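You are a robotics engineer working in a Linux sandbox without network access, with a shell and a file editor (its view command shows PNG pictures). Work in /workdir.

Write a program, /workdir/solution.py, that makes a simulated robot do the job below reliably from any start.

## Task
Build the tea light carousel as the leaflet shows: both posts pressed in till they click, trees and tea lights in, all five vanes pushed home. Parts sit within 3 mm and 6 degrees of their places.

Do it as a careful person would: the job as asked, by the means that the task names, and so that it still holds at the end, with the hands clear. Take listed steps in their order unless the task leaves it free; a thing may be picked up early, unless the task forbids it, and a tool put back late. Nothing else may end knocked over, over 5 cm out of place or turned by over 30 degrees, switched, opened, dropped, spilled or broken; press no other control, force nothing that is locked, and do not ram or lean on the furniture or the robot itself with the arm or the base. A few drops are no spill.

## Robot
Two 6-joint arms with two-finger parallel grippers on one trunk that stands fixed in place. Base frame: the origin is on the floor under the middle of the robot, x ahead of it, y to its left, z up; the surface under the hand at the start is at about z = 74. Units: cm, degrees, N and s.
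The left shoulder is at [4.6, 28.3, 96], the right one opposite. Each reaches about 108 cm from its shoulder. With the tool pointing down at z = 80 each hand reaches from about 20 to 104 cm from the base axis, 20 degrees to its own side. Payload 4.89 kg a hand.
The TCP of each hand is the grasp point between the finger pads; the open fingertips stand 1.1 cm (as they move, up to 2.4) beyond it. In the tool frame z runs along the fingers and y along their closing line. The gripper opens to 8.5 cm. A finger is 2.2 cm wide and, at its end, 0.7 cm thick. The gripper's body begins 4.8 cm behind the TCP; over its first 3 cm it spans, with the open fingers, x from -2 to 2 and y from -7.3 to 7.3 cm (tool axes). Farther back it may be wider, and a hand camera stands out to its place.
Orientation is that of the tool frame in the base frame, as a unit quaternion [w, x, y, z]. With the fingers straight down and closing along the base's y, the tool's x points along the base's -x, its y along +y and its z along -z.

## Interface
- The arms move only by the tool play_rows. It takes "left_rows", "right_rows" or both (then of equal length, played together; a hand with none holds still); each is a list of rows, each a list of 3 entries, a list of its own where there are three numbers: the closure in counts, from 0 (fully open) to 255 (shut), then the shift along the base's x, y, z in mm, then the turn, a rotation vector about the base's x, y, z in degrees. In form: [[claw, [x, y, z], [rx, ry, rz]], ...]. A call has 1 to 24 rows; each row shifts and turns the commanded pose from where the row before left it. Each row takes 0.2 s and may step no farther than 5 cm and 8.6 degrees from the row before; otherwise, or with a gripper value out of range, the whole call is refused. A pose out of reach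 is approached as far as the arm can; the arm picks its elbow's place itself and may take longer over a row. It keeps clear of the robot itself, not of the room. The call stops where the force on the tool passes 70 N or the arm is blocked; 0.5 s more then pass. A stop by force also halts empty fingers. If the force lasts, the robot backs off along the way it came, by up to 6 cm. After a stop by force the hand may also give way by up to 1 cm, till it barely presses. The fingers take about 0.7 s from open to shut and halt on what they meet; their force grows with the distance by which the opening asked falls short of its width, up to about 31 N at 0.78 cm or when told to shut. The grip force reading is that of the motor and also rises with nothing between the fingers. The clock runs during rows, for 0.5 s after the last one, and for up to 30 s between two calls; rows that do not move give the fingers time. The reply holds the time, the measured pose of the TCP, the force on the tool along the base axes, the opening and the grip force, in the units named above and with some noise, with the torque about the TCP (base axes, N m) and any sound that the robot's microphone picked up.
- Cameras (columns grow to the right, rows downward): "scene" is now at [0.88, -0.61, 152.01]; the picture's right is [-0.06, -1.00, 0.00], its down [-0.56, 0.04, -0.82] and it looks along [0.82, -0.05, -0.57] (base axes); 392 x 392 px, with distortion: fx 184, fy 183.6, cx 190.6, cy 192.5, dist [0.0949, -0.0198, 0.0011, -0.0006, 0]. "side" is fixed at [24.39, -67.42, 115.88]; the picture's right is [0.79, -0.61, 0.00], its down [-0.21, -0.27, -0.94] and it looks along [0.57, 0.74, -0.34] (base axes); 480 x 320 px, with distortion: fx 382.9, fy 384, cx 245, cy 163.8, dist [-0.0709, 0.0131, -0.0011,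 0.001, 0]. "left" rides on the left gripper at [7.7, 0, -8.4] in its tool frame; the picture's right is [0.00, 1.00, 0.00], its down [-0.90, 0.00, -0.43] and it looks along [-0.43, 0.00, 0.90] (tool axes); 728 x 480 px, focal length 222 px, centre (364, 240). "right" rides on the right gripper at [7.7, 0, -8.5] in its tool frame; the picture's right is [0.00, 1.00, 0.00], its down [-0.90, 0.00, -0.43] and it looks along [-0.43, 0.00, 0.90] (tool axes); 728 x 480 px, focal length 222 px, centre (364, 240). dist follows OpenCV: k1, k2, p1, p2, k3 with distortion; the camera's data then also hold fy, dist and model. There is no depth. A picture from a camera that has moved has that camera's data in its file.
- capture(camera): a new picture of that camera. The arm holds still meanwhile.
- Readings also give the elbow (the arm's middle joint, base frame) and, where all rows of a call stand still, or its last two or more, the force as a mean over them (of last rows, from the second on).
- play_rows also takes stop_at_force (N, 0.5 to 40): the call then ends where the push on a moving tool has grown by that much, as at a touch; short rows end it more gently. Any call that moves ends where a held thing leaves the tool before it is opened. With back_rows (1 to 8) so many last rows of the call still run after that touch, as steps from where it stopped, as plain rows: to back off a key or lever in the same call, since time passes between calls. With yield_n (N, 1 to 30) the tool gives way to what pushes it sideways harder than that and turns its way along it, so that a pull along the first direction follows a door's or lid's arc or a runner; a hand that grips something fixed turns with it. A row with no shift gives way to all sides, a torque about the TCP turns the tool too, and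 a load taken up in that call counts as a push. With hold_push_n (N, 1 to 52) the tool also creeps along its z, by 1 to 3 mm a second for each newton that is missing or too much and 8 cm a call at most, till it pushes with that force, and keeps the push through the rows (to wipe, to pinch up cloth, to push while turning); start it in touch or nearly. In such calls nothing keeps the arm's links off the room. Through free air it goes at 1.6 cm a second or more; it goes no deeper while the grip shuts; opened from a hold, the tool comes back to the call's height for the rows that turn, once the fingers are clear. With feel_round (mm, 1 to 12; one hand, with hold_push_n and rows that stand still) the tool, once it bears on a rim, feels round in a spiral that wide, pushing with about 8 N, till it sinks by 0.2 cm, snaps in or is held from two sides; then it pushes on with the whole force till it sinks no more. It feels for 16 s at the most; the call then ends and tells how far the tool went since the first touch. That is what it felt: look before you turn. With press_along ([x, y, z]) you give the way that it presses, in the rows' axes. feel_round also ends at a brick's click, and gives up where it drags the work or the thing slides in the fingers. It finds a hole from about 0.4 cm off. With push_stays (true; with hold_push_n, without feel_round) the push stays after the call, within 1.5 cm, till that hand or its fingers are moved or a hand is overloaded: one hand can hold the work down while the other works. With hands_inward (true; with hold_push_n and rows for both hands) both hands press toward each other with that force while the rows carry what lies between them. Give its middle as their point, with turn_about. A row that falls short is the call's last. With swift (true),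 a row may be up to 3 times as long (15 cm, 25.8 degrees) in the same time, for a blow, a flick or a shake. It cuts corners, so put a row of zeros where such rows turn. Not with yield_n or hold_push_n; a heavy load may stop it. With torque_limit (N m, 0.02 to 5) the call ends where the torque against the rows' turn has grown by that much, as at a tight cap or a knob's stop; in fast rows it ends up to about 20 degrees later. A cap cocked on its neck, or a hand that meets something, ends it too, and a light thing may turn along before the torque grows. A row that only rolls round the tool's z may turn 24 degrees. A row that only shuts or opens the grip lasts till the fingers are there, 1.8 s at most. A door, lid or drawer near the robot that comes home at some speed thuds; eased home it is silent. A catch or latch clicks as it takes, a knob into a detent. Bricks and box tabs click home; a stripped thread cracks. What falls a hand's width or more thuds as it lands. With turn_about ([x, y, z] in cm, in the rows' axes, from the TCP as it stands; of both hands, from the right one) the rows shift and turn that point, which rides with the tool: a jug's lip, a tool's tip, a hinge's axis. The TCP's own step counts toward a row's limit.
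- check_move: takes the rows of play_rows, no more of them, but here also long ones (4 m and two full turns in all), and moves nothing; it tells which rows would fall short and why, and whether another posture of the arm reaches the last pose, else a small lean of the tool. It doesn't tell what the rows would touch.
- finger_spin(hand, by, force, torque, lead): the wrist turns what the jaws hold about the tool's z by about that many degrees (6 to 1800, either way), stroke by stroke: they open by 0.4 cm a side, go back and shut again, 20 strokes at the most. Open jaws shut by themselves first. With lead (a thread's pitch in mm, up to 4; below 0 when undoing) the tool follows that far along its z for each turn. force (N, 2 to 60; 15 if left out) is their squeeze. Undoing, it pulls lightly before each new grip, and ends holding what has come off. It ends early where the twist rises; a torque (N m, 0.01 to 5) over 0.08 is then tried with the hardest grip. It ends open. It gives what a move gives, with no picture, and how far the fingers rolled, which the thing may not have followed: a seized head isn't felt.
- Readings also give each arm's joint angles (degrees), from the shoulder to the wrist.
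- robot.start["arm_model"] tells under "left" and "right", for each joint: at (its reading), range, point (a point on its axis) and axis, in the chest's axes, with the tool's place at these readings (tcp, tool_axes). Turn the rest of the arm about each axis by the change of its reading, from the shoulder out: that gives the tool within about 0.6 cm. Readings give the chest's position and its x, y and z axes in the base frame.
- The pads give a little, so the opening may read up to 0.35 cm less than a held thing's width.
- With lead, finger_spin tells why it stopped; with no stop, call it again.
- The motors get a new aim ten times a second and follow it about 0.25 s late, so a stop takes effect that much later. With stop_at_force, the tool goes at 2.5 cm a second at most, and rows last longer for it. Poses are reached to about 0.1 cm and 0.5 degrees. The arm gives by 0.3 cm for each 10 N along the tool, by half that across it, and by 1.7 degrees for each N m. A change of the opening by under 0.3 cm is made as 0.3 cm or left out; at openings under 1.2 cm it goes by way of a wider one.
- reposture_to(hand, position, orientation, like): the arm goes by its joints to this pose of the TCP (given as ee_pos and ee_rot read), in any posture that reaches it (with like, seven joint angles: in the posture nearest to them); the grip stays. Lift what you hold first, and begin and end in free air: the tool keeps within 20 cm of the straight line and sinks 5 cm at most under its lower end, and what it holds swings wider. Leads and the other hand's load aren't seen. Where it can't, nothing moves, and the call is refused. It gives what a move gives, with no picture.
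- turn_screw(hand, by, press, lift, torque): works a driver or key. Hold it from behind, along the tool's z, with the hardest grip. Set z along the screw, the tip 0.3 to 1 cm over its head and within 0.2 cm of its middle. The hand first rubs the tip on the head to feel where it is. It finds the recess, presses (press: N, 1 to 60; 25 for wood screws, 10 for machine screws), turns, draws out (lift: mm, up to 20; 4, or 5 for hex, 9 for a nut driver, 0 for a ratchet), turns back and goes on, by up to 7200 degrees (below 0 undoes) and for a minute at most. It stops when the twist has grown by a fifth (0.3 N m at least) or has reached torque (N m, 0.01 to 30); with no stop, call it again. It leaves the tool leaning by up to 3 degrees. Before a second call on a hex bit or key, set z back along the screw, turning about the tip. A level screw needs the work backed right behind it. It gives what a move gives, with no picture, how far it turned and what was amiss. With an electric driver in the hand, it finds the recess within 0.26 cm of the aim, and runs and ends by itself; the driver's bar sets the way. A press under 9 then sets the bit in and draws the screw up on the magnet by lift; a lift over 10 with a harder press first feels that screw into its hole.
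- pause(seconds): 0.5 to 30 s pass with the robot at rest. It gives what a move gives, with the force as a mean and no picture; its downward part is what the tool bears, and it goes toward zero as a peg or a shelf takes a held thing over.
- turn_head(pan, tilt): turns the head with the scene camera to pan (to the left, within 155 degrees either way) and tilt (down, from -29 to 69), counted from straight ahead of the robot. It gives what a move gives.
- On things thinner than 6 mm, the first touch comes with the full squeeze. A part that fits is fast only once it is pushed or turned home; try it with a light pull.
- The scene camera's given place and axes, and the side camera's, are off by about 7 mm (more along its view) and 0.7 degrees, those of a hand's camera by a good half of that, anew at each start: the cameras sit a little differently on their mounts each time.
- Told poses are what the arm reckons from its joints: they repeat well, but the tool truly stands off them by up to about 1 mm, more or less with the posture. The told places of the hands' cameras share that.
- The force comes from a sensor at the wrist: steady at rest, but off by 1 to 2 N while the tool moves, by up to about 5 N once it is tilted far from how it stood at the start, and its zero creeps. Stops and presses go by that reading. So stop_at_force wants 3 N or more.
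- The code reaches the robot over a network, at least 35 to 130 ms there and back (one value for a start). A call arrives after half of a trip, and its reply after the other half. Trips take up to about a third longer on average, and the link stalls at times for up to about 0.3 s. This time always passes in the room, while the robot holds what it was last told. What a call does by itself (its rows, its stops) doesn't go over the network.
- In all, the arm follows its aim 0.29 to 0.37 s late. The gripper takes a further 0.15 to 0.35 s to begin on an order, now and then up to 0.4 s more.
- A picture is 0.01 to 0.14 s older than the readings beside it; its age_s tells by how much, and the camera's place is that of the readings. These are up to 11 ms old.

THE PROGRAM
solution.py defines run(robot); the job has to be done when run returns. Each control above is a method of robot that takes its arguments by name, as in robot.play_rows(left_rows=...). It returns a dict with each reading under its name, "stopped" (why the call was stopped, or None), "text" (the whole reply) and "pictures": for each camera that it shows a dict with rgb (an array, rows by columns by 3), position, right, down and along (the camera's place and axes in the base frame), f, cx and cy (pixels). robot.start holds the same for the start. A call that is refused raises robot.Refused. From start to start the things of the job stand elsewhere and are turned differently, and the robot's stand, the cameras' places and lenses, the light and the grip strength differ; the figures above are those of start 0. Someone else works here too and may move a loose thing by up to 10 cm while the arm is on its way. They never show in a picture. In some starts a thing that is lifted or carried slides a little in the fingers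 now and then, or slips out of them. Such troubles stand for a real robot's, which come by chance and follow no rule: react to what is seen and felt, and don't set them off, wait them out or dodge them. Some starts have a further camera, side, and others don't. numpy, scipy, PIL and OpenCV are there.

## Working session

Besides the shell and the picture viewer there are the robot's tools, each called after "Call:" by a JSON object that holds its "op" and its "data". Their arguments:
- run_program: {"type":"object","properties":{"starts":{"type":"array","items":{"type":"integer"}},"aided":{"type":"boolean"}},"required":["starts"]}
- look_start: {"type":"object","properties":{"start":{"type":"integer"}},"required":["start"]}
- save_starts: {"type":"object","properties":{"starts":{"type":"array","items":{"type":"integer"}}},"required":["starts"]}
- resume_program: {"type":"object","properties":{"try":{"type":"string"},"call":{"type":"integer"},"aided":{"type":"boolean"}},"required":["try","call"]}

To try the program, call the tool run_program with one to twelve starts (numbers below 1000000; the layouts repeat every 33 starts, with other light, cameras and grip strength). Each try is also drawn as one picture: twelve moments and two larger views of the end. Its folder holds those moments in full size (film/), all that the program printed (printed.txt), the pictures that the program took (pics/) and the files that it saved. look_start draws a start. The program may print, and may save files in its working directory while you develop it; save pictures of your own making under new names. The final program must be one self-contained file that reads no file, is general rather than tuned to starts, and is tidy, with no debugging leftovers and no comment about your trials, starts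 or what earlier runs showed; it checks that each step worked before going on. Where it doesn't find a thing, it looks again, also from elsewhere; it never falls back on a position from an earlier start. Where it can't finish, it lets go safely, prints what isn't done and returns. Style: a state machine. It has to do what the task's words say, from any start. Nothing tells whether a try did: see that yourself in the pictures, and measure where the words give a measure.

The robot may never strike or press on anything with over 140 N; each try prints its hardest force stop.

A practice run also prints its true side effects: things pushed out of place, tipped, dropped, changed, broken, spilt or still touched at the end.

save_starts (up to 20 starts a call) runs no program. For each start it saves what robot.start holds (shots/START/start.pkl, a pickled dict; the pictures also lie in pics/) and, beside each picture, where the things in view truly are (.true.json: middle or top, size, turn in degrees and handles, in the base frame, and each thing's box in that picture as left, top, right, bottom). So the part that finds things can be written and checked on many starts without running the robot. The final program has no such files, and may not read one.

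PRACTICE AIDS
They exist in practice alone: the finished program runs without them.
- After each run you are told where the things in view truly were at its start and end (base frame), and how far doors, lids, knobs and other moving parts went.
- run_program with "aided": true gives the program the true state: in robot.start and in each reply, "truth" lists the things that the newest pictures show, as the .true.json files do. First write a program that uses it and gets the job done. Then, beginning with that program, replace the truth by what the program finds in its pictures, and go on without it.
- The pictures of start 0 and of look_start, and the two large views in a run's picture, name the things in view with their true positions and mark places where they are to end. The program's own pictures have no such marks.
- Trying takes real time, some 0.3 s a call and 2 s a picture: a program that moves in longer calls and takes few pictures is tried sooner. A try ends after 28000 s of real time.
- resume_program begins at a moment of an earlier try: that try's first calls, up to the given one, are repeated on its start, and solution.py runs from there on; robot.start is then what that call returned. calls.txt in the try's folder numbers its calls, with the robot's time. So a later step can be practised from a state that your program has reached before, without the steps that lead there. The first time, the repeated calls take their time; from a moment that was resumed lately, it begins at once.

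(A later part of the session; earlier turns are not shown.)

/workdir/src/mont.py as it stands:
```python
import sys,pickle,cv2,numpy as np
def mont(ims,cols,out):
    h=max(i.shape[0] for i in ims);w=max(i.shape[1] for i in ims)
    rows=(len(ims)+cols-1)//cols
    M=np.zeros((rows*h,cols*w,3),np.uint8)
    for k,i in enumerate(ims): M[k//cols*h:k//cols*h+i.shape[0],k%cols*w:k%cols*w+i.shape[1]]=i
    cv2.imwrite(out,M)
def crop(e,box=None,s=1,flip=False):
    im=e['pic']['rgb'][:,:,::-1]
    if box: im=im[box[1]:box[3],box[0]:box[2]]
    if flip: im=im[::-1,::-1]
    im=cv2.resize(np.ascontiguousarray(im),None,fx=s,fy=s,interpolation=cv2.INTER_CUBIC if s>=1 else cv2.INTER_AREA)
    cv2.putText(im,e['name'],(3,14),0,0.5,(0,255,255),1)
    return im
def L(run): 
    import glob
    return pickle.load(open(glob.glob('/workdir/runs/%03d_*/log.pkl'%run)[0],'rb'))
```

View /workdir/v/a.png

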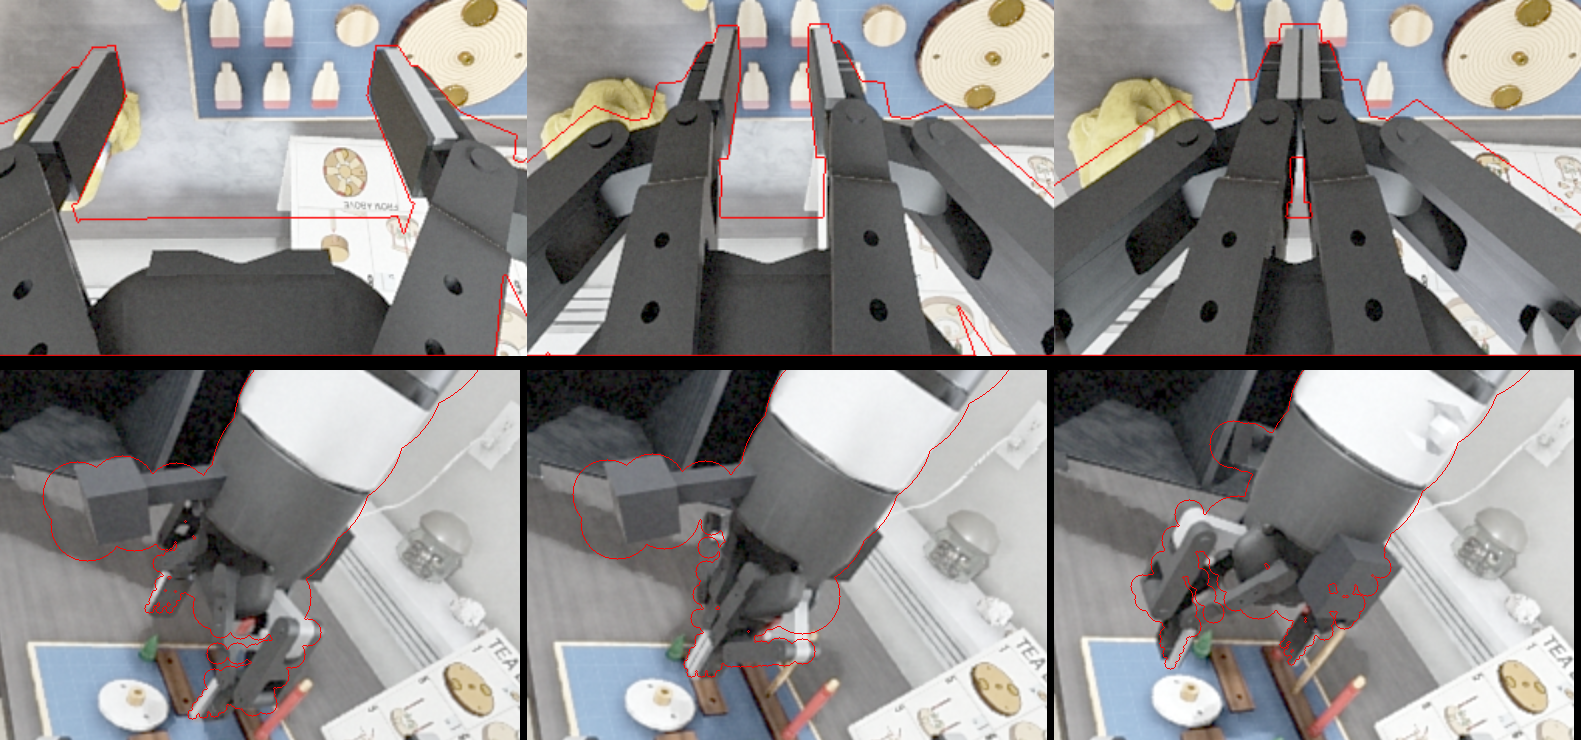

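```bash
cd /workdir; ls; ls src runs; wc -l src/*.py; cat src/a_head.py
```

```text
pics
runs
shots
solution.py
src
start0
v
runs:
003_start1
004_start0
005_start0
006_start0
007_start0

src:
a_head.py
b_shapes.py
c_view.py
dev.py
geo.py
mont.py
t1.py
t_cal.py
t_cal2.py
t_geo.py
t_ik.py
t_ik2.py
x2.py
x3.py
x4.py
x_lib.py
x_lib2.py
  141 src/a_head.py
  290 src/b_shapes.py
  209 src/c_view.py
   67 src/dev.py
   24 src/geo.py
   17 src/mont.py
   20 src/t1.py
   29 src/t_cal.py
   27 src/t_cal2.py
   42 src/t_geo.py
   30 src/t_ik.py
   12 src/t_ik2.py
   19 src/x2.py
   29 src/x3.py
   27 src/x4.py
   42 src/x_lib.py
   50 src/x_lib2.py
 1075 total
import cv2
import numpy as np
from scipy import ndimage
from scipy.spatial.transform import Rotation

UP = np.array([0.0, 0.0, 1.0])
HANDS = ("left", "right")


# --------------------------------------------------------------------------- geometry

def unit(v):
    v = np.asarray(v, float)
    return v / np.maximum(np.linalg.norm(v, axis=-1, keepdims=True), 1e-12)


def turn(rotvec_deg):
    """Rotation matrix of a rotation vector in degrees."""
    return cv2.Rodrigues(np.radians(np.asarray(rotvec_deg, float)))[0]


def turn_of(R):
    """Rotation vector, in degrees, of a rotation matrix."""
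    return np.degrees(Rotation.from_matrix(R).as_rotvec())


def frame(R=None, p=(0.0, 0.0, 0.0)):
    T = np.eye(4)
    if R is not None:
        T[:3, :3] = R
    T[:3, 3] = p
    return T


def inverse(T):
    return frame(T[:3, :3].T, -T[:3, :3].T @ T[:3, 3])


def carry(T, points):
    return np.asarray(points, float) @ T[:3, :3].T + T[:3, 3]


def shifted(T, by):
    return frame(T[:3, :3], T[:3, 3] + np.asarray(by, float))


def yawed(deg, p=(0.0, 0.0, 0.0)):
    return frame(turn([0, 0, deg]), p)


def angle_between(a, b):
    return float(np.degrees(np.arccos(np.clip(unit(a) @ unit(b), -1, 1))))


def heading(v):
    return float(np.degrees(np.arctan2(v[1], v[0])))


def wrap(deg, period=360.0):
    return (deg + period / 2) % period - period / 2


def swing(a, b):
    """The shortest rotation that takes direction a to direction b."""
    axis = np.cross(unit(a), unit(b))
    if np.linalg.norm(axis) < 1e-9:
        axis = np.cross(a, [0.3, 0.5, 0.8])
    return turn(unit(axis) * angle_between(a, b))


def tool_turn(yaw, pitch, roll=0.0):
    """Fingers down, leant forward by pitch toward yaw; at roll 0 the camera is underneath."""
    return turn([0, 0, yaw]) @ turn([0, -pitch, 0]) @ np.diag([-1.0, 1.0, -1.0]) @ turn([0, 0, roll])


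# --------------------------------------------------------------------------- kinematics

class Kinematics:
    """Closed-form model of one arm in the posture family in which it starts.

    A posture is (swivel, shoulder, forearm, wrist pitch, wrist yaw, roll) in degrees.
    """

    def __init__(self, start, hand):
        model = start["arm_model"][hand]
        chest = frame(np.array(start["chest axes"]).T, start["chest position"])
        real = [i for i, axis in enumerate(model["axis"]) if np.any(axis)]
        points = carry(chest, np.array(model["point"])[real])
        axes = unit(np.array(model["axis"])[real] @ chest[:3, :3].T)
        tcp = carry(chest, model["tcp"])
        across = unit(axes[1] * [1, 1, 0])
        flat = points - np.outer(points @ across, across)
        wrist = points[4] + axes[4] * ((points[5] - points[4]) @ axes[4])
        self.shoulder = np.array([points[0, 0], points[0, 1], points[1, 2]])
        self.upper = np.linalg.norm(flat[2] - flat[1])
        self.fore = np.linalg.norm(flat[3] - flat[2])
        self.link = np.linalg.norm(wrist - across * (wrist @ across) - flat[3])
        self.offset = (wrist - self.shoulder) @ across
        self.tool = np.linalg.norm(tcp - wrist)

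    def solve(self, T):
        """Postures for tool poses T (..., 4, 4), and by how many cm each lies within reach."""
        z, x = T[..., :3, 2], T[..., :3, 0]
        wrist = T[..., :3, 3] - self.tool * z - self.shoulder
        rho = np.maximum(np.hypot(wrist[..., 0], wrist[..., 1]), 15.0)
        swivel = np.arctan2(wrist[..., 1], wrist[..., 0]) - np.arcsin(self.offset / rho)
        out = np.stack([np.cos(swivel), np.sin(swivel), 0 * swivel], -1)
        across = np.cross(UP, out)
        link = unit(np.cross(z, across))
        end = wrist - self.link * link
        r, h = np.sum(end * out, -1), end[..., 2]
        span = np.hypot(r, h)
        a, b = self.upper, self.fore
        rise = np.arctan2(h, r)
        upper = rise + np.arccos(np.clip((a * a + span ** 2 - b * b) / (2 * a * span), -1, 1))
        fore = rise - np.arccos(np.clip((b * b + span ** 2 - a * a) / (2 * b * span), -1, 1))
        pitch = np.arctan2(link[..., 2], np.sum(link * out, -1))
        lean = np.arcsin(np.clip(np.sum(z * across, -1), -1, 1))
        roll = np.arctan2(np.sum(np.cross(-link, x) * z, -1), np.sum(-link * x, -1))
        q = np.degrees(np.stack([swivel, upper, fore, pitch, lean, roll], -1))
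        bend = q[..., 3] - q[..., 2]
        limits = np.minimum.reduce([171 - np.abs(q[..., 5]), 64 - np.abs(q[..., 4]), 150 - bend, bend + 45])
        return q, np.minimum.reduce([a + b - 0.1 - span, span - 32, limits / 4])

    def place(self, q):
        """Tool poses and the points (elbow, forearm end, wrist elbow, wrist) of postures q (..., 6)."""
        swivel, upper, fore, pitch, lean, roll = np.moveaxis(np.radians(q), -1, 0)[..., None]
        out = np.concatenate([np.cos(swivel), np.sin(swivel), 0 * swivel], -1)
        across = np.cross(UP, out)
        elbow = self.shoulder + self.upper * (np.cos(upper) * out + np.sin(upper) * UP)
        end = elbow + self.fore * (np.cos(fore) * out + np.sin(fore) * UP)
        link = np.cos(pitch) * out + np.sin(pitch) * UP
        corner = end + self.offset * across
        wrist = corner + self.link * link
        z = np.cos(lean) * np.cross(across, link) + np.sin(lean) * across
        x = -np.cos(roll) * link - np.sin(roll) * np.cross(z, link)
        T = np.zeros(np.shape(q)[:-1] + (4, 4))
        T[..., :3, :] = np.stack([x, np.cross(z, x), z, wrist + self.tool * z], -1)
        T[..., 3, 3] = 1
        return T, np.stack([elbow, end, corner, wrist], -2)
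```

```bash
cd /workdir; cat src/b_shapes.py
```

```text
# --------------------------------------------------------------------------- shapes

OUTLINE, CREASE, HOLE, PAINT = range(4)


class Shape:
    """A rigid thing: edges that a camera can find, solids that hide them, and blocks to keep clear of.

    Each edge sample holds its point, tangent, the normals of its two faces, the way out of the
    material, and its kind.
    """

    def __init__(self, spacing=0.18):
        self.spacing = spacing
        self.edges = np.zeros((0, 16))
        self.cones = []
        self.lathes = []
        self.prisms = []
        self.blocks = np.zeros((0, 7))
        self.reach = 0.0

    def add(self, points, tangents, normal_a, normal_b, outward, kind):
        columns = np.broadcast_arrays(points, unit(tangents), normal_a, normal_b, unit(outward))
        self.edges = np.vstack([self.edges, np.hstack(columns + (np.full((len(points), 1), kind),))])
        self.reach = max(self.reach, 2 * np.linalg.norm(points, axis=1).max())

    def ring(self, centre, radius, normal_a, normal_b, kind):
        """A level circle; the normals are given as (radial, up)."""
        phi = np.linspace(0, 2 * np.pi, max(24, int(2 * np.pi * radius / self.spacing)), endpoint=False)
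        out = np.stack([np.cos(phi), np.sin(phi), 0 * phi], 1)
        a, b = (n[0] * out + n[1] * UP for n in (normal_a, normal_b))
        self.add(np.asarray(centre) + radius * out, np.cross(UP, out), a, b, -out if kind == HOLE else a + b, kind)
        return self

    def hole(self, centre, radius, facing=1):
        return self.ring(centre, radius, (0, facing), (0, facing), HOLE)

    def line(self, a, b, normal_a, normal_b, outward, kind):
        a, b = np.asarray(a, float), np.asarray(b, float)
        count = max(1, int(round(np.linalg.norm(b - a) / self.spacing)))
        self.add(a + np.outer((np.arange(count) + 0.5) / count, b - a), b - a, normal_a, normal_b, outward, kind)
        return self

    def lathe(self, profile, at=(0.0, 0.0), creases=(), plain=()):
        """A turned solid with the given (radius, height) profile, listed from the bottom up."""
        profile = np.array([(0, profile[0][1])] + list(profile) + [(0, profile[-1][1])], float)
        steps = np.diff(profile, axis=0)
        normals = unit(np.stack([steps[:, 1], -steps[:, 0]], 1))
        for i, (radius, z) in enumerate(profile[1:-1]):
            convex = steps[i, 0] * steps[i + 1, 1] - steps[i, 1] * steps[i + 1, 0] > 0
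            if radius > 0.1 and i not in plain and (convex or i in creases):
                self.ring((*at, z), radius, normals[i], normals[i + 1], CREASE if i in creases else OUTLINE)
        for a, b, normal in zip(profile[:-1], profile[1:], normals):
            if b[1] - a[1] > 0.15:
                count = max(1, int(round(np.linalg.norm(b - a) / self.spacing)))
                for s in (np.arange(count) + 0.5) / count:
                    self.cones.append((*at, *(a + s * (b - a)), *normal))
        self.lathes.append((np.array(at), profile[1:-1, 1] + 1e-6 * np.arange(len(profile) - 2), profile[1:-1, 0]))
        self.reach = max(self.reach, 2 * (np.linalg.norm(profile, axis=1).max() + np.linalg.norm(at)))
        return self

    def prism(self, corners, bottom, top, top_kind=OUTLINE):
        """An upright solid over a polygon that is listed counter-clockwise."""
        corners = np.array(corners, float)
        for a, b in zip(corners, np.roll(corners, -1, 0)):
            side = unit([b[1] - a[1], a[0] - b[0], 0])
            self.line((*a, top), (*b, top), side, UP, side + UP, top_kind)
            self.line((*a, bottom), (*b, bottom), side, -UP, side - UP, OUTLINE)
        self.prisms.append((corners, bottom, top))
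        return self

    def block(self, bottom, top, radius=0.0, half=(0.0, 0.0), at=(0.0, 0.0)):
        """An upright box with rounded corners; with no half sizes, a cylinder."""
        self.blocks = np.vstack([self.blocks, [*at, (bottom + top) / 2, *half, (top - bottom) / 2, radius]])
        return self

    def distance(self, points):
        """Signed distance of points from the blocks."""
        gap = np.abs(points[..., None, :] - self.blocks[:, :3]) - self.blocks[:, 3:6]
        side = np.hypot(np.maximum(gap[..., 0], 0), np.maximum(gap[..., 1], 0)) - self.blocks[:, 6]
        side += np.minimum(np.maximum(gap[..., 0], gap[..., 1]), 0)
        outside = np.hypot(np.maximum(side, 0), np.maximum(gap[..., 2], 0))
        return (outside + np.minimum(np.maximum(side, gap[..., 2]), 0)).min(-1)

    def balls(self):
        """Balls (x, y, z, radius) that together stand for the blocks."""
        balls = []
        for x, y, z, hx, hy, hz, radius in self.blocks:
            r = min(max(radius, min(hx, hy)), hz, 1.0)
            spans = [np.linspace(-h, h, 1 + int(np.ceil(2 * h / 0.9))) for h in np.maximum([hx + radius - r, hy + radius - r, hz - r], 0)]
            if radius > r:
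                phi = np.linspace(0, 2 * np.pi, int(6 * radius) + 4, endpoint=False)
                spots = [(k * (radius - r) * np.cos(a), k * (radius - r) * np.sin(a)) for a in phi for k in (1, 0.5)[:1 + (radius > 2.2)]]
            else:
                spots = [(a, b) for a in spans[0] for b in spans[1]]
            balls += [(x + a, y + b, z + c, r) for a, b in spots for c in spans[2]]
        return np.array(balls)

    def contains(self, points, skin=0.03):
        x, y, z = np.moveaxis(points, -1, 0)
        inside = np.zeros(x.shape, bool)
        for at, heights, radii in self.lathes:
            level = (z > heights[0] + skin) & (z < heights[-1] - skin)
            inside[level] |= np.hypot(x[level] - at[0], y[level] - at[1]) < np.interp(z[level], heights, radii) - skin
        for corners, bottom, top in self.prisms:
            level = (z > bottom + skin) & (z < top - skin)
            u, v = x[level], y[level]
            odd = np.zeros(u.shape, bool)
            for a, b in zip(corners, np.roll(corners, -1, 0)):
                if a[1] != b[1]:
                    odd ^= ((a[1] > v) != (b[1] > v)) & (u < a[0] + (v - a[1]) * (b[0] - a[0]) / (b[1] - a[1]))
            inside[level] |= odd
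        return inside

    def seen_from(self, eye):
        """Points, tangents, outward directions and kinds of the edges in sight of eye."""
        e = self.edges
        sight = unit(eye - e[:, :3])
        a, b, kind = np.sum(e[:, 6:9] * sight, 1), np.sum(e[:, 9:12] * sight, 1), e[:, 15]
        contour = (a > 0) != (b > 0)
        keep = np.where(kind >= HOLE, a > 0.25, contour | ((kind == CREASE) & (np.minimum(a, b) > 0)))
        found = [np.column_stack([e[:, :6], e[:, 12:15], np.where(contour & (kind == CREASE), OUTLINE, kind)])[keep]]
        if self.cones:
            x, y, radius, z, n_out, n_up = np.array(self.cones).T
            cosine = (radius - n_up * (eye[2] - z) / n_out) / np.maximum(np.hypot(eye[0] - x, eye[1] - y), 1e-6)
            for sign in (-1, 1):
                phi = np.arctan2(eye[1] - y, eye[0] - x) + sign * np.arccos(np.clip(cosine, -1, 1))
                c, s = np.cos(phi), np.sin(phi)
                found.append(np.column_stack([x + radius * c, y + radius * s, z, -n_up * c, -n_up * s, n_out,
                                              n_out * c, n_out * s, n_up, 0 * z + OUTLINE])[np.abs(cosine) < 0.95])
        found = np.vstack(found)
        steps = 0.12 * 1.12 ** np.arange(44)
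        rays = found[:, None, :3] + steps[steps < self.reach, None] * unit(eye - found[:, :3])[:, None]
        found = found[~self.contains(rays).any(1)]
        return found[:, :3], found[:, 3:6], found[:, 6:9], found[:, 9].astype(int)


# Sizes of the kit, in cm. A part's origin lies on its axis, at its lowest point unless noted.
MAT_RISE = 0.87            # the board's mat above the table
BASE_RISE = 2.0            # the base's top above the mat
POST_SPAN, CUP_SPAN, TREE_SPAN = 7.2, 6.9, 2.9
BEARING_TOP = 1.0
PIN, DISC, BOSS = 0.9, 0.77, 2.27
TREE_PEG, POST_PEG, POST_SHOULDER = 0.7, 1.2, 12.2
HUB_RADIUS, HUB_HEIGHT, SLOT_HEIGHT, SLOT_SLANT = 2.6, 2.0, 1.0, 30.0
TAB = 1.45


def base_shape():
    """Origin in the middle of the top face; x runs through the cups and y through the post holes."""
    shape = Shape(0.08).lathe([(0.89, 0), (0.89, BEARING_TOP)], creases=(1,)).hole((0, 0, BEARING_TOP), 0.3)
    shape.block(-BASE_RISE, 0, 9.3).block(0, BEARING_TOP, 0.9)
    for sign in (-1, 1):
        shape.spacing = 0.08
        shape.hole((0, sign * POST_SPAN, 0), 0.485)
        shape.spacing = 0.4
        shape.lathe([(2.09, 0), (2.09, 0.4)], at=(sign * CUP_SPAN, 0)).block(0, 0.4, 2.1, at=(sign * CUP_SPAN, 0))
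    return shape


def turntable_shape():
    """Origin in the middle of the disc's underside; x runs through the trees' holes."""
    shape = Shape(0.2).lathe([(0.25, -PIN), (0.25, 0), (4.19, 0), (4.19, DISC - 0.06), (4.13, DISC)], plain=(0,))
    shape.spacing = 0.1
    shape.lathe([(1.075, DISC), (1.075, BOSS)], creases=(0, 1)).hole((0, 0, BOSS), 0.5)
    shape.hole((TREE_SPAN, 0, DISC), 0.385).hole((-TREE_SPAN, 0, DISC), 0.385)
    return shape.block(-PIN, 0, 0.25).block(0, DISC, 4.2).block(DISC, BOSS, 1.08)


def tree_shape():
    shape = Shape(0.1).lathe([(0.35, 0), (0.35, TREE_PEG), (1.08, TREE_PEG), (1.08, 1.63), (0.82, 1.92), (0.95, 2.07),
                              (0.78, 3.0), (0.62, 3.25), (0.67, 3.4), (0.56, 3.95), (0.03, 5.19)])
    return shape.block(0, TREE_PEG, 0.35).block(TREE_PEG, 2.4, 1.08).block(2.4, 4.0, 0.85).block(4.0, 5.2, 0.5)


def light_shape():
    """The cup mirrors its surroundings, so only its rim and the wax are looked for."""
    shape = Shape(0.12).ring((0, 0, 1.6), 1.9, (0, 1), (0, 1), PAINT)
    return shape.block(0, 1.6, 1.9).block(1.6, 2.2, 0.1)


def post_shape():
    shape = Shape(0.15).lathe([(0.35, 0), (0.45, 0.12), (0.45, POST_PEG), (0.87, POST_PEG), (0.87, 2.05), (0.6, 2.5),
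                               (0.69, 2.8), (0.69, 11.2), (0.6, 11.4), (0.78, 11.9), (0.78, POST_SHOULDER),
                               (0.47, POST_SHOULDER), (0.47, 13.1), (0.3, 13.4)])
    return shape.block(0, 13.4, 0.47).block(POST_PEG, 2.4, 0.88).block(2.4, POST_SHOULDER, 0.76)


def bridge_shape():
    """x runs along the bar."""
    shape = Shape(0.2).prism([(-8.7, -1.3), (8.7, -1.3), (8.7, 1.3), (-8.7, 1.3)], 0, 1.0)
    shape.spacing = 0.08
    for x, radius in ((-POST_SPAN, 0.5), (0, 0.58), (POST_SPAN, 0.5)):
        shape.hole((x, 0, 1.0), radius)
    return shape.block(0, 1.0, half=(8.7, 1.3))


def spindle_shape():
    return Shape(0.15).lathe([(0.38, 0), (0.48, 0.12), (0.48, 14.88), (0.38, 15.0)]).block(0, 15.0, 0.5)


def slot_frame(index):
    """A slot's mouth in the hub's frame: x points outward and z is the normal of the vane that it takes."""
    return yawed(72 * index) @ frame(turn([SLOT_SLANT, 0, 0]), (HUB_RADIUS, 0, SLOT_HEIGHT))


def hub_shape(slots=True):
    r, h = HUB_RADIUS, HUB_HEIGHT
    shape = Shape(0.16).lathe([(r - 0.09, 0), (r, 0.09), (r, h - 0.09), (r - 0.09, h)]).block(0, h, r)
    corners = np.array([(-0.62, -0.16), (0.62, -0.16), (0.62, 0.16), (-0.62, 0.16)])
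    for index in range(5 * slots):
        slot = slot_frame(index)
        for a, b in zip(corners, np.roll(corners, -1, 0)):
            count = int(np.linalg.norm(b - a) / 0.07)
            flat = a + np.outer((np.arange(count) + 0.5) / count, b - a)
            points = carry(slot, np.column_stack([0 * flat[:, 0], flat]))
            points -= np.outer(r - np.sqrt(2 * r * r - np.sum(points[:, :2] ** 2, 1)), slot[:3, 0])
            normal = unit(points * [1, 1, 0])
            inward = slot[:3, :3] @ [0, a[1] - b[1], b[0] - a[0]]
            shape.add(points, np.gradient(points, axis=0), normal, normal, inward, HOLE)
    return shape


def vane_shape():
    """Origin in the middle of the tab's end; x runs along the blade."""
    half = [(0, 0.45), (0.2, 0.6), (TAB, 0.6), (TAB, 0.92), (TAB + 0.25, 1.17), (4.42, 1.78), (7.9, 1.73), (8.15, 1.53)]
    shape = Shape(0.12).prism([(x, -y) for x, y in half] + half[::-1], -0.15, 0.15)
    shape.line((6.55, -1.5, 0.15), (6.55, 1.5, 0.15), UP, UP, (1, 0, 0), PAINT)
    shape.block(-0.15, 0.15, half=(0.75, 0.6), at=(0.75, 0)).block(-0.15, 0.15, half=(0.75, 1.4), at=(2.2, 0))
    return shape.block(-0.15, 0.15, half=(2.6, 1.78), at=(5.55, 0))


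SHAPES = {"base": base_shape(), "turntable": turntable_shape(), "tree": tree_shape(), "light": light_shape(),
          "post": post_shape(), "bridge": bridge_shape(), "spindle": spindle_shape(), "hub": hub_shape(),
          "vane": vane_shape()}


# --------------------------------------------------------------------------- the gripper

PAD_HALF = 1.1


def fingertip(width):
    """How far the fingertips stand beyond the TCP."""
    return np.sqrt(5.75 ** 2 - (width / 2 - 0.57) ** 2) - 3.32


def gripper_bars(width):
    """One half of the gripper as bars: two (y, z) ends, half the width along x and half the thickness."""
    y, tip = width / 2, fingertip(width)
    knuckle = (5.4 + 0.1 * width, -6.1 - 0.3 * width)
    return [((y + 0.37, tip), (y + 0.37, tip - 3.8), PAD_HALF, 0.37),
            ((y + 0.55, tip - 1.0), (y + 1.15, tip - 4.6), 1.0, 0.45),
            ((y + 0.3, tip - 4.5), (y + 3.1, tip - 5.2), 1.0, 0.65),
            ((y + 0.9, tip - 3.9), (1.32, -7.75), 1.9, 0.65),
            ((y + 2.4, tip - 4.5), knuckle, 1.4, 0.75),
            ((1.3, -4.8), (1.3, -9.0), 1.9, 1.3)]


def gripper_balls(width):
    """Balls (x, y, z, radius) in the tool frame that stand for the hand with its camera."""
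    balls = []
    for a, b, half, thick in gripper_bars(width):
        a, b = np.array(a), np.array(b)
        a = a + unit(b - a) * min(thick, 0.6) * 0.75
        for s in np.linspace(0, 1, 1 + int(np.linalg.norm(b - a) / (1.9 * thick))):
            y, z = a + s * (b - a)
            for x in np.linspace(-1, 1, 2 + (half > 2.2 * thick)) * (half - 0.8 * thick):
                balls += [(x, y, z, thick), (x, -y, z, thick)]
    balls += [(0, 0, z, 4.0) for z in (-11.0, -13.5, -16.0, -18.5)] + [(0, 0, -21.0, 4.3), (0, 0, -24.5, 5.2)]
    balls += [(0, y, -8.6, 2.0) for y in (-3.8, 3.8)] + [(5.4, 0, -11.0, 1.4), (-4.0, 0, -11.5, 1.2)]
    balls += [(8.25 + 0.9 * x, y, -9.55 + 0.43 * x, 1.55) for x in (-1.0, 1.0) for y in (-1.0, 1.0)]
    return np.array(balls)


def behind_gripper(eye, points, width, margin=0.12):
    """Which points the gripper hides from eye, all in the tool frame."""
    hidden = np.zeros(len(points), bool)
    for a, b, half, thick in gripper_bars(width):
        for side in (-1, 1):
            a3, b3 = np.array([0, side * a[0], a[1]]), np.array([0, side * b[0], b[1]])
            along = unit(b3 - a3)
            axes = np.array([[1, 0, 0], np.cross(along, [1, 0, 0]), along])
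            size = np.array([half, thick, np.linalg.norm(b3 - a3) / 2]) + margin
            start, way = axes @ (eye - (a3 + b3) / 2), (points - eye) @ axes.T + 1e-9
            enter, leave = (-np.sign(way) * size - start) / way, (np.sign(way) * size - start) / way
            hidden |= enter.max(1) < np.minimum(leave.min(1), 1)
    return hidden
```

```bash
cd /workdir; cat src/c_view.py; cat src/dev.py; cat src/x_lib2.py
```

```text
# --------------------------------------------------------------------------- pictures and fitting

class Eye:
    """What is known about one hand's camera: its pose in the tool frame and its colour cast."""

    def __init__(self, mount):
        self.mount = mount
        self.gains = np.ones(3, np.float32)


class View:
    """One picture of a hand camera."""

    def __init__(self, picture, eye, tool, width):
        self.eye, self.tool, self.width = eye, tool, width
        self.raw = picture["rgb"]
        self.f, self.centre = picture["f"], np.array([picture["cx"], picture["cy"]]) - 0.5
        self.rgb = self.raw.astype(np.float32)

    @property
    def pose(self):
        return self.tool @ self.eye.mount

    def project(self, points):
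        local = carry(inverse(self.pose), points)
        return self.centre + self.f * local[..., :2] / np.maximum(local[..., 2:], 1e-3)

    def rays(self, pixels):
        flat = (np.asarray(pixels, float) - self.centre) / self.f
        return unit(np.concatenate([flat, np.ones_like(flat[..., :1])], -1) @ self.pose[:3, :3].T)

    def at_height(self, pixels, z):
        rays, origin = self.rays(pixels), self.pose[:3, 3]
        return origin + rays * ((z - origin[2]) / np.minimum(rays[..., 2:], -1e-3))

    def frames(self, pixels, border=3):
        size = np.array(self.raw.shape[1::-1])
        return np.all((pixels >= border) & (pixels < size - border), -1)

    def shows(self, points):
        """Which points lie in the picture and are not behind the fingers."""
        hidden = behind_gripper(self.eye.mount[:3, 3], carry(inverse(self.tool), points), self.width)
        return self.frames(self.project(points)) & ~hidden

    def colours(self, pixels):
        pixels = pixels.astype(np.float32)
        return cv2.remap(self.rgb, pixels[..., 0], pixels[..., 1], cv2.INTER_CUBIC, borderMode=cv2.BORDER_REPLICATE)


class Match:
    """The picture's edges that lie across the edges of a posed shape."""

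    def __init__(self, shape, pose, view, span, others=()):
        self.view = view
        points, tangents, outward, kinds = shape.seen_from(carry(inverse(pose), view.pose[:3, 3]))
        world = carry(pose, points)
        pixels = view.project(world)
        along = view.project(carry(pose, points + 0.01 * tangents)) - pixels
        keep = view.shows(world) & (np.linalg.norm(along, axis=1) > 0.02)
        for other in others:
            keep[keep] = ~other.hides(view.pose[:3, 3], world[keep])
        self.points, self.kinds, pixels, along = points[keep], kinds[keep], pixels[keep], unit(along[keep])
        self.count = len(pixels)
        if not self.count:
            return
        across = along[:, ::-1] * [1, -1]
        out = view.project(carry(pose, self.points + 0.01 * outward[keep])) - pixels
        self.across = across * np.where(np.sum(across * out, 1) < 0, -1, 1)[:, None]
        self.pixels = pixels
        offsets = np.arange(-round(2 * span) - 5, round(2 * span) + 6) * 0.5
        line = pixels[:, None] + offsets[None, :, None] * self.across[:, None]
        profile = np.maximum(sum(view.colours(line + s * along[:, None]) for s in (-0.8, 0.0, 0.8)) / 3, 0)
        slope = np.linalg.norm(ndimage.gaussian_filter1d(profile, 1.0, axis=1, order=1), axis=2)
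        before, here, after = slope[:, 4:-6], slope[:, 5:-5], slope[:, 6:-4]
        peak = (here > before) & (here >= after)
        self.offsets = offsets[5:-5] + 0.25 * (before - after) / np.minimum(before - 2 * here + after, -1e-6) * peak
        inner, outer = (profile[:, :-10] + profile[:, 2:-8]) / 2, (profile[:, 8:-2] + profile[:, 10:]) / 2
        light_in, light_out = inner.sum(2) + 40, outer.sum(2) + 40
        tint = np.linalg.norm((inner + 13) / light_in[..., None] - (outer + 13) / light_out[..., None], axis=2)
        step = np.log(light_out / light_in)
        kind = self.kinds[:, None]
        strength = np.where(kind == HOLE, 1.6 * np.maximum(-step, 0) + 2 * tint * (step < 0),
                            6 * tint + np.where(kind == CREASE, 1.2, 0.5) * np.abs(step))
        sharp = np.clip(here / (0.1 * np.linalg.norm(outer - inner, axis=2) + 1), 0, 1) ** 2
        self.strength = peak * sharp * np.tanh(strength) ** 2 * view.frames(line[:, 5:-5], 1)

    def residuals(self, pose, sigma):
        """For each sample: how far its likeliest edge lies, the weight of that, and the sample in camera axes."""
        world = carry(pose, self.points)
        gaps = self.offsets - np.sum((self.view.project(world) - self.pixels) * self.across, 1)[:, None]
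        likely = self.strength * np.exp(-0.5 * (gaps / sigma) ** 2)
        best = likely.argmax(1)[:, None]
        weight = np.take_along_axis(likely, best, 1)[:, 0]
        local = carry(inverse(self.view.pose), world)
        slope = np.column_stack([self.across, -np.sum(self.across * local[:, :2], 1) / local[:, 2]])
        return np.take_along_axis(gaps, best, 1)[:, 0], weight / (weight + 0.08), local, slope * self.view.f / local[:, 2:]


class Thing:
    """A shape at a pose."""

    def __init__(self, kind, pose, shape=None):
        self.kind, self.pose = kind, pose
        self.shape = shape or SHAPES[kind]
        self.placed = False
        low = (self.shape.blocks[:, :3] - self.shape.blocks[:, 3:6] - self.shape.blocks[:, 6:] * [1, 1, 0]).min(0)
        high = (self.shape.blocks[:, :3] + self.shape.blocks[:, 3:6] + self.shape.blocks[:, 6:] * [1, 1, 0]).max(0)
        self.centre, self.half = (low + high) / 2, (high - low) / 2

    @property
    def middle(self):
        return carry(self.pose, self.centre)

    def clearance(self, points, radii=0.0, cap=4.0):
        """Distance of balls from this thing, up to cap."""
        local = carry(inverse(self.pose), points)
        radii = np.broadcast_to(radii, local.shape[:-1])
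        near = (np.abs(local - self.centre) - self.half).max(-1) < cap + radii
        gaps = np.full(near.shape, cap)
        gaps[near] = np.minimum(self.shape.distance(local[near]) - radii[near], cap)
        return gaps

    def hides(self, eye, points):
        """Which points this thing hides from eye."""
        sight = unit(eye - points)
        radius = np.linalg.norm(self.half)
        depth = np.sum((self.middle - points) * sight, 1)
        hidden = (np.linalg.norm(self.middle - points - depth[:, None] * sight, axis=1) < radius) & (depth > -radius)
        steps = np.maximum(depth[hidden, None] + np.arange(-radius, radius, 0.2), 0.15)
        rays = points[hidden, None] + steps[..., None] * sight[hidden, None]
        hidden[hidden] = (self.clearance(rays, cap=0.2) < 0.02).any(1)
        return hidden


FINE = (2.0, 1.3, 0.9, 0.7)
WIDE = (6.0, 4.0, 3.0) + FINE
PIXEL_NOISE = 1.5


def nudged(pose, step):
    """The pose shifted by step[:3] and turned about its origin by step[3:]."""
    return frame(turn(step[3:6]) @ pose[:3, :3], pose[:3, 3] + step[:3])


def leeway(shift, tilt, spin=None, axes=None):
    """How far a pose may be off, in cm and degrees along the given axes, as an information matrix."""
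    sigmas = np.concatenate([np.broadcast_to(shift, 3), np.broadcast_to(tilt, 2), [np.max(tilt) if spin is None else spin]])
    both = np.kron(np.eye(2), np.eye(3) if axes is None else axes[:3, :3])
    return both @ np.diag(sigmas ** -2.0) @ both.T


def equations(match, pose, sigma):
    """Weighted pixel gaps, and their slopes by the pose and by the camera's mount."""
    gaps, weights, local, slope = match.residuals(pose, sigma)
    root = np.sqrt(weights) / max(PIXEL_NOISE, sigma)
    world = slope @ match.view.pose[:3, :3].T
    by_pose = np.hstack([world, np.radians(np.cross(match.points @ pose[:3, :3].T, world))])
    by_mount = -np.hstack([slope, np.radians(np.cross(local, slope))])
    return gaps * root, by_pose * root[:, None], by_mount * root[:, None]


def fit(shape, guess, views, prior, sigmas=FINE, others=(), start=None):
    """The pose near guess at which the shape's edges best meet those in the views, and the share that does."""
    pose = guess if start is None else start
    for sigma in sigmas:
        matches = [m for m in (Match(shape, pose, view, 2.5 * sigma + 1, others) for view in views) if m.count]
        if not matches:
            return pose, 0.0
        for _ in range(3):
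            off = np.concatenate([guess[:3, 3] - pose[:3, 3], turn_of(guess[:3, :3] @ pose[:3, :3].T)])
            normal, pull = prior.copy(), prior @ off
            for match in matches:
                gaps, slopes, _ = equations(match, pose, sigma)
                normal += slopes.T @ slopes
                pull += slopes.T @ gaps
            pose = nudged(pose, np.linalg.solve(normal, pull))
    weights = np.concatenate([match.residuals(pose, 0.7)[1] for match in matches])
    return pose, float(weights.sum() / max(len(weights), 25))


def calibrate(eye, things, views):
    """Finds the camera's mount, together with the poses of level things, from views with different turns."""
    first, guesses = eye.mount.copy(), [thing.pose for thing in things]
    size = 6 * (len(things) + 1)
    for sigma in (7.0, 5.0, 4.0, 3.0, 2.0, 1.5, 1.0, 0.8):
        matches = [(i, Match(thing.shape, thing.pose, view, 2.5 * sigma + 1)) for i, thing in enumerate(things) for view in views]
        for _ in range(3):
            normal, pull = np.zeros((size, size)), np.zeros(size)
            back = inverse(eye.mount) @ first
            offs = [np.concatenate([back[:3, 3], turn_of(back[:3, :3])])]
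            offs += [np.concatenate([g[:3, 3] - t.pose[:3, 3], turn_of(g[:3, :3] @ t.pose[:3, :3].T)]) for g, t in zip(guesses, things)]
            for k, off in enumerate(offs):
                prior = leeway(1.0, 0.03, 3.0) if k else leeway(0.6, 0.6)
                normal[6 * k:6 * k + 6, 6 * k:6 * k + 6] = prior
                pull[6 * k:6 * k + 6] = prior @ off
            for i, match in matches:
                if match.count:
                    gaps, by_pose, by_mount = equations(match, things[i].pose, sigma)
                    slopes = np.zeros((len(gaps), size))
                    slopes[:, :6], slopes[:, 6 * i + 6:6 * i + 12] = by_mount, by_pose
                    normal += slopes.T @ slopes
                    pull += slopes.T @ gaps
            step = np.linalg.solve(normal, pull).reshape(-1, 6)
            eye.mount = eye.mount @ frame(turn(step[0, 3:]), step[0, :3])
            for thing, change in zip(things, step[1:]):
                thing.pose = nudged(thing.pose, change)
    return min(np.mean(match.residuals(things[0].pose, 0.7)[1]) if match.count else 0.0 for i, match in matches if i == 0)

import sys,pickle,glob,time
from scipy.optimize import least_squares
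sys.path.insert(0,'/workdir/src')
from mont import L,mont
def build(*names):
    return ''.join(open('/workdir/src/%s.py'%n).read() for n in names)
exec(build('a_head','b_shapes','c_view'))
def overlay(view,items,scale=4,size=None,centre=None,name=''):
    """items: (shape,pose)"""
    P=[];K=[];W=[]
    for sh,T in items:
        p,_,_,k=sh.seen_from(carry(inverse(T),view.pose[:3,3])); P.append(view.project(carry(T,p)));K.append(k);W.append(carry(T,p))
    P=np.vstack(P);K=np.hstack(K)
    ok=(P[:,0]>0)&(P[:,0]<728)&(P[:,1]>0)&(P[:,1]<480)
    if not ok.any(): ok[:]=True
    lo,hi=P[ok].min(0)-10,P[ok].max(0)+10
    c=(lo+hi)/2 if centre is None else np.array(centre)
    if size is None: size=(int((hi-lo)[0]*scale),int((hi-lo)[1]*scale))
    elif scale is None: scale=min(size[0]/(hi-lo)[0],size[1]/(hi-lo)[1])
    M=np.array([[scale,0,size[0]/2-scale*c[0]],[0,scale,size[1]/2-scale*c[1]]])
    im=cv2.warpAffine(np.ascontiguousarray(view.raw[:,:,::-1]),M,size,flags=cv2.INTER_CUBIC)
    vis=view.shows(np.vstack(W))
    for p,k,o in zip(P@M[:,:2].T+M[:,2],K,vis):
        if np.abs(p).max()<1e4: cv2.circle(im,(int(p[0]*16),int(p[1]*16)),14,[(255,0,255),(0,255,0),(0,255,255),(255,255,0)][k] if o else (128,128,128),-1,cv2.LINE_AA,4)
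    cv2.putText(im,name,(3,14),0,0.5,(0,255,255),1)
    return im
def nudge(T,x): return frame(turn(x[3:6])@T[:3,:3],T[:3,3]+x[:3])
def shapefit(make,x0,views,sigmas=(4,3,2,1.5,1,0.7,0.7),prior=None,setup=None,verbose=True):
    """make(x)->list of (shape,pose); generic numeric fit by closest-edge distance"""
    x=np.array(x0,float); prior=np.ones(len(x)) if prior is None else np.array(prior,float)
    for sg in sigmas:
        if setup: setup(x)
        items=make(x); tg=[]
        for vi,v in enumerate(views):
            for ii,(sh,T) in enumerate(items):
                m=Match(sh,T,v,2.5*sg)
                if m.count:
                    g,w,_,_=m.residuals(T,sg); tg.append((vi,ii,m.points,m.pixels+g[:,None]*m.across,m.across,np.sqrt(w)))
        def res(x):
            if setup: setup(x)
            items=make(x); out=[]
            for vi,ii,pts,px,n,w in tg:
                sh,T=items[ii]; v=views[vi]
                p,t,_,_=sh.seen_from_all(carry(inverse(T),v.pose[:3,3]))
                from scipy.spatial import cKDTree
                j=cKDTree(p).query(pts)[1]
                q=p[j]+t[j]*np.sum((pts-p[j])*t[j],1)[:,None]*0
                a=v.project(carry(T,q)); b=unit(v.project(carry(T,q+0.01*t[j]))-a); nn=b[:,::-1]*[1,-1]; nn*=np.sign(np.sum(nn*n,1))[:,None]
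                out.append(w*np.sum((px-a)*nn,1))
            return np.hstack(out+[(x-x0)/prior*0.5])
        r=res(x); J=np.stack([(res(x+1e-4*e)-r)/1e-4 for e in np.eye(len(x))],1)
        bad=np.abs(J).max(1)>500; J[bad]=0
        x=x-np.linalg.lstsq(J,r,rcond=None)[0]
        if verbose: print(sg,'rms %.3f'%np.sqrt(np.sum(r**2)/sum((t[5]**2).sum() for t in tg)),'inl %.2f'%np.mean(np.hstack([t[5]**2 for t in tg])))
    if setup: setup(x)
    return x
def _all(self,eye):
    c=self.contains; self.contains=lambda p:np.zeros(p.shape[:-1],bool); r=self.reach; self.reach=0.13
    o=self.seen_from(eye); del self.contains; self.reach=r; return o
Shape.seen_from_all=_all

np.set_printoptions(suppress=True,linewidth=200)
NOM=frame(turn([0,-25.5,0])@turn([0,0,90]),[7.68,0,-8.39])
EYES0={h:Eye(NOM@frame(turn(m[3:]),m[:3])) for h,m in (('left',[-0.185,0.134,-0.986,-0.2,-0.12,-0.23]),('right',[0.244,-0.154,0.074,-0.1,0.23,0.1]))}
def tool_of(r,h):
    q=r[h+'_ee_rot']; return frame(Rotation.from_quat([*q[1:],q[0]]).as_matrix(),r[h+'_ee_pos'])
def views0(*runs,eyes=EYES0): return {e['name']:View(e['pic'],eyes[e['hand']],tool_of(e['read'],e['hand']),e['read'][e['hand']+'_width']) for r in runs for e in L(r)}
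import pickle
def quat_matrix(q): return Rotation.from_quat([q[1],q[2],q[3],q[0]]).as_matrix()
def short(r,h):
    return '%s t%.1f p%s f%s tq%s w%.2f g%.1f stop=%s'%(h[0],r['time'],r[h+'_ee_pos'],r[h+'_force'],r[h+'_torque'],r[h+'_width'],r[h+'_grip_force'],r['stopped'])
STD=('time','left_','right_','chest','head','left joints','right joints')
def extra(r): return ' | '.join(l for l in r['text'].split('\n') if not l.startswith(STD))
CAM=np.array([7.7,0,-8.4])
class A:
    def __init__(s,robot,claw=None,start=None):
        s.r=robot; s.last=robot.start; s.claw=claw or {'left':0,'right':0}; s.log=[]; s.v=False
        s.k={h:Kinematics(start or robot.start,h) for h in HANDS}
        if 'left_ee_pos' not in s.last: s.last=robot.pause(seconds=0.5)
    def pose(s,h): return frame(quat_matrix(s.last[h+'_ee_rot']),s.last[h+'_ee_pos'])
    def rows(s,h,rows,**k):
        for i in range(0,len(rows),24):
            s.last=s.r.play_rows(**{h+'_rows':rows[i:i+24]},**k)
            if s.v or extra(s.last) or s.last['stopped']: print('   ',short(s.last,h),extra(s.last))
            if s.last['stopped']: break
        return s.last
    def torows(s,h,Ts,step=4.5):
        rows=[];T0=s.pose(h)
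        for T in Ts:
            d=T[:3,3]-T0[:3,3]; w=turn_of(T[:3,:3]@T0[:3,:3].T)
            n=int(max(1,np.ceil(np.linalg.norm(d)/step),np.ceil(np.linalg.norm(w)/8.4)))
            rows+=[[s.claw[h],list(d*10/n),list(w/n)]]*n; T0=T
        return rows
    def line(s,h,T,step=4.5,**k): return s.rows(h,s.torows(h,[T],step),**k)
    def jpath(s,h,T0,T1):
        q0,_=s.k[h].solve(T0); q1,m=s.k[h].solve(T1)
        if m<0: print('UNREACHABLE',m,T1[:3,3],q1)
        n=int(max(1,np.ceil(np.linalg.norm(T1[:3,3]-T0[:3,3])/4),np.ceil(np.abs(q1-q0)[3:].sum()/8)))
        return list(s.k[h].place(q0+(q1-q0)*np.linspace(0,1,n+1)[1:,None])[0])
    def go(s,h,T,over=None,still=1):
        T0=s.pose(h); P=[]
        if over:
            a=shifted(T0,[0,0,max(0,over-T0[2,3])]); b=shifted(T,[0,0,max(0,over-T[2,3])])
            P=[a]+s.jpath(h,a,b)+[T]
        else: P=s.jpath(h,T0,T)
        return s.rows(h,s.torows(h,P)+[[s.claw[h],[0,0,0],[0,0,0]]]*still)
    def rel(s,h,d,**k): return s.line(h,shifted(s.pose(h),d),**k)
    def grip(s,h,c,n=2):
        s.claw[h]=c; return s.rows(h,[[c,[0,0,0],[0,0,0]]]*n)
    def snap(s,h,name):
        r=s.r.capture(camera=h); p=r['pictures'][h]
        s.log.append(dict(name=name,hand=h,pic=p,read={k:v for k,v in s.last.items() if k not in('pictures',)},truth=r.get('truth')))
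        return p
    def save(s): pickle.dump(s.log,open('log.pkl','wb'))
    def lookpose(s,target,R,dist,up=14,side=0):
        a=np.radians(25.5-up); d=R@unit([-np.sin(a),np.tan(np.radians(side)),np.cos(a)])
        return frame(R,np.array(target)-dist*d-R@CAM)
```

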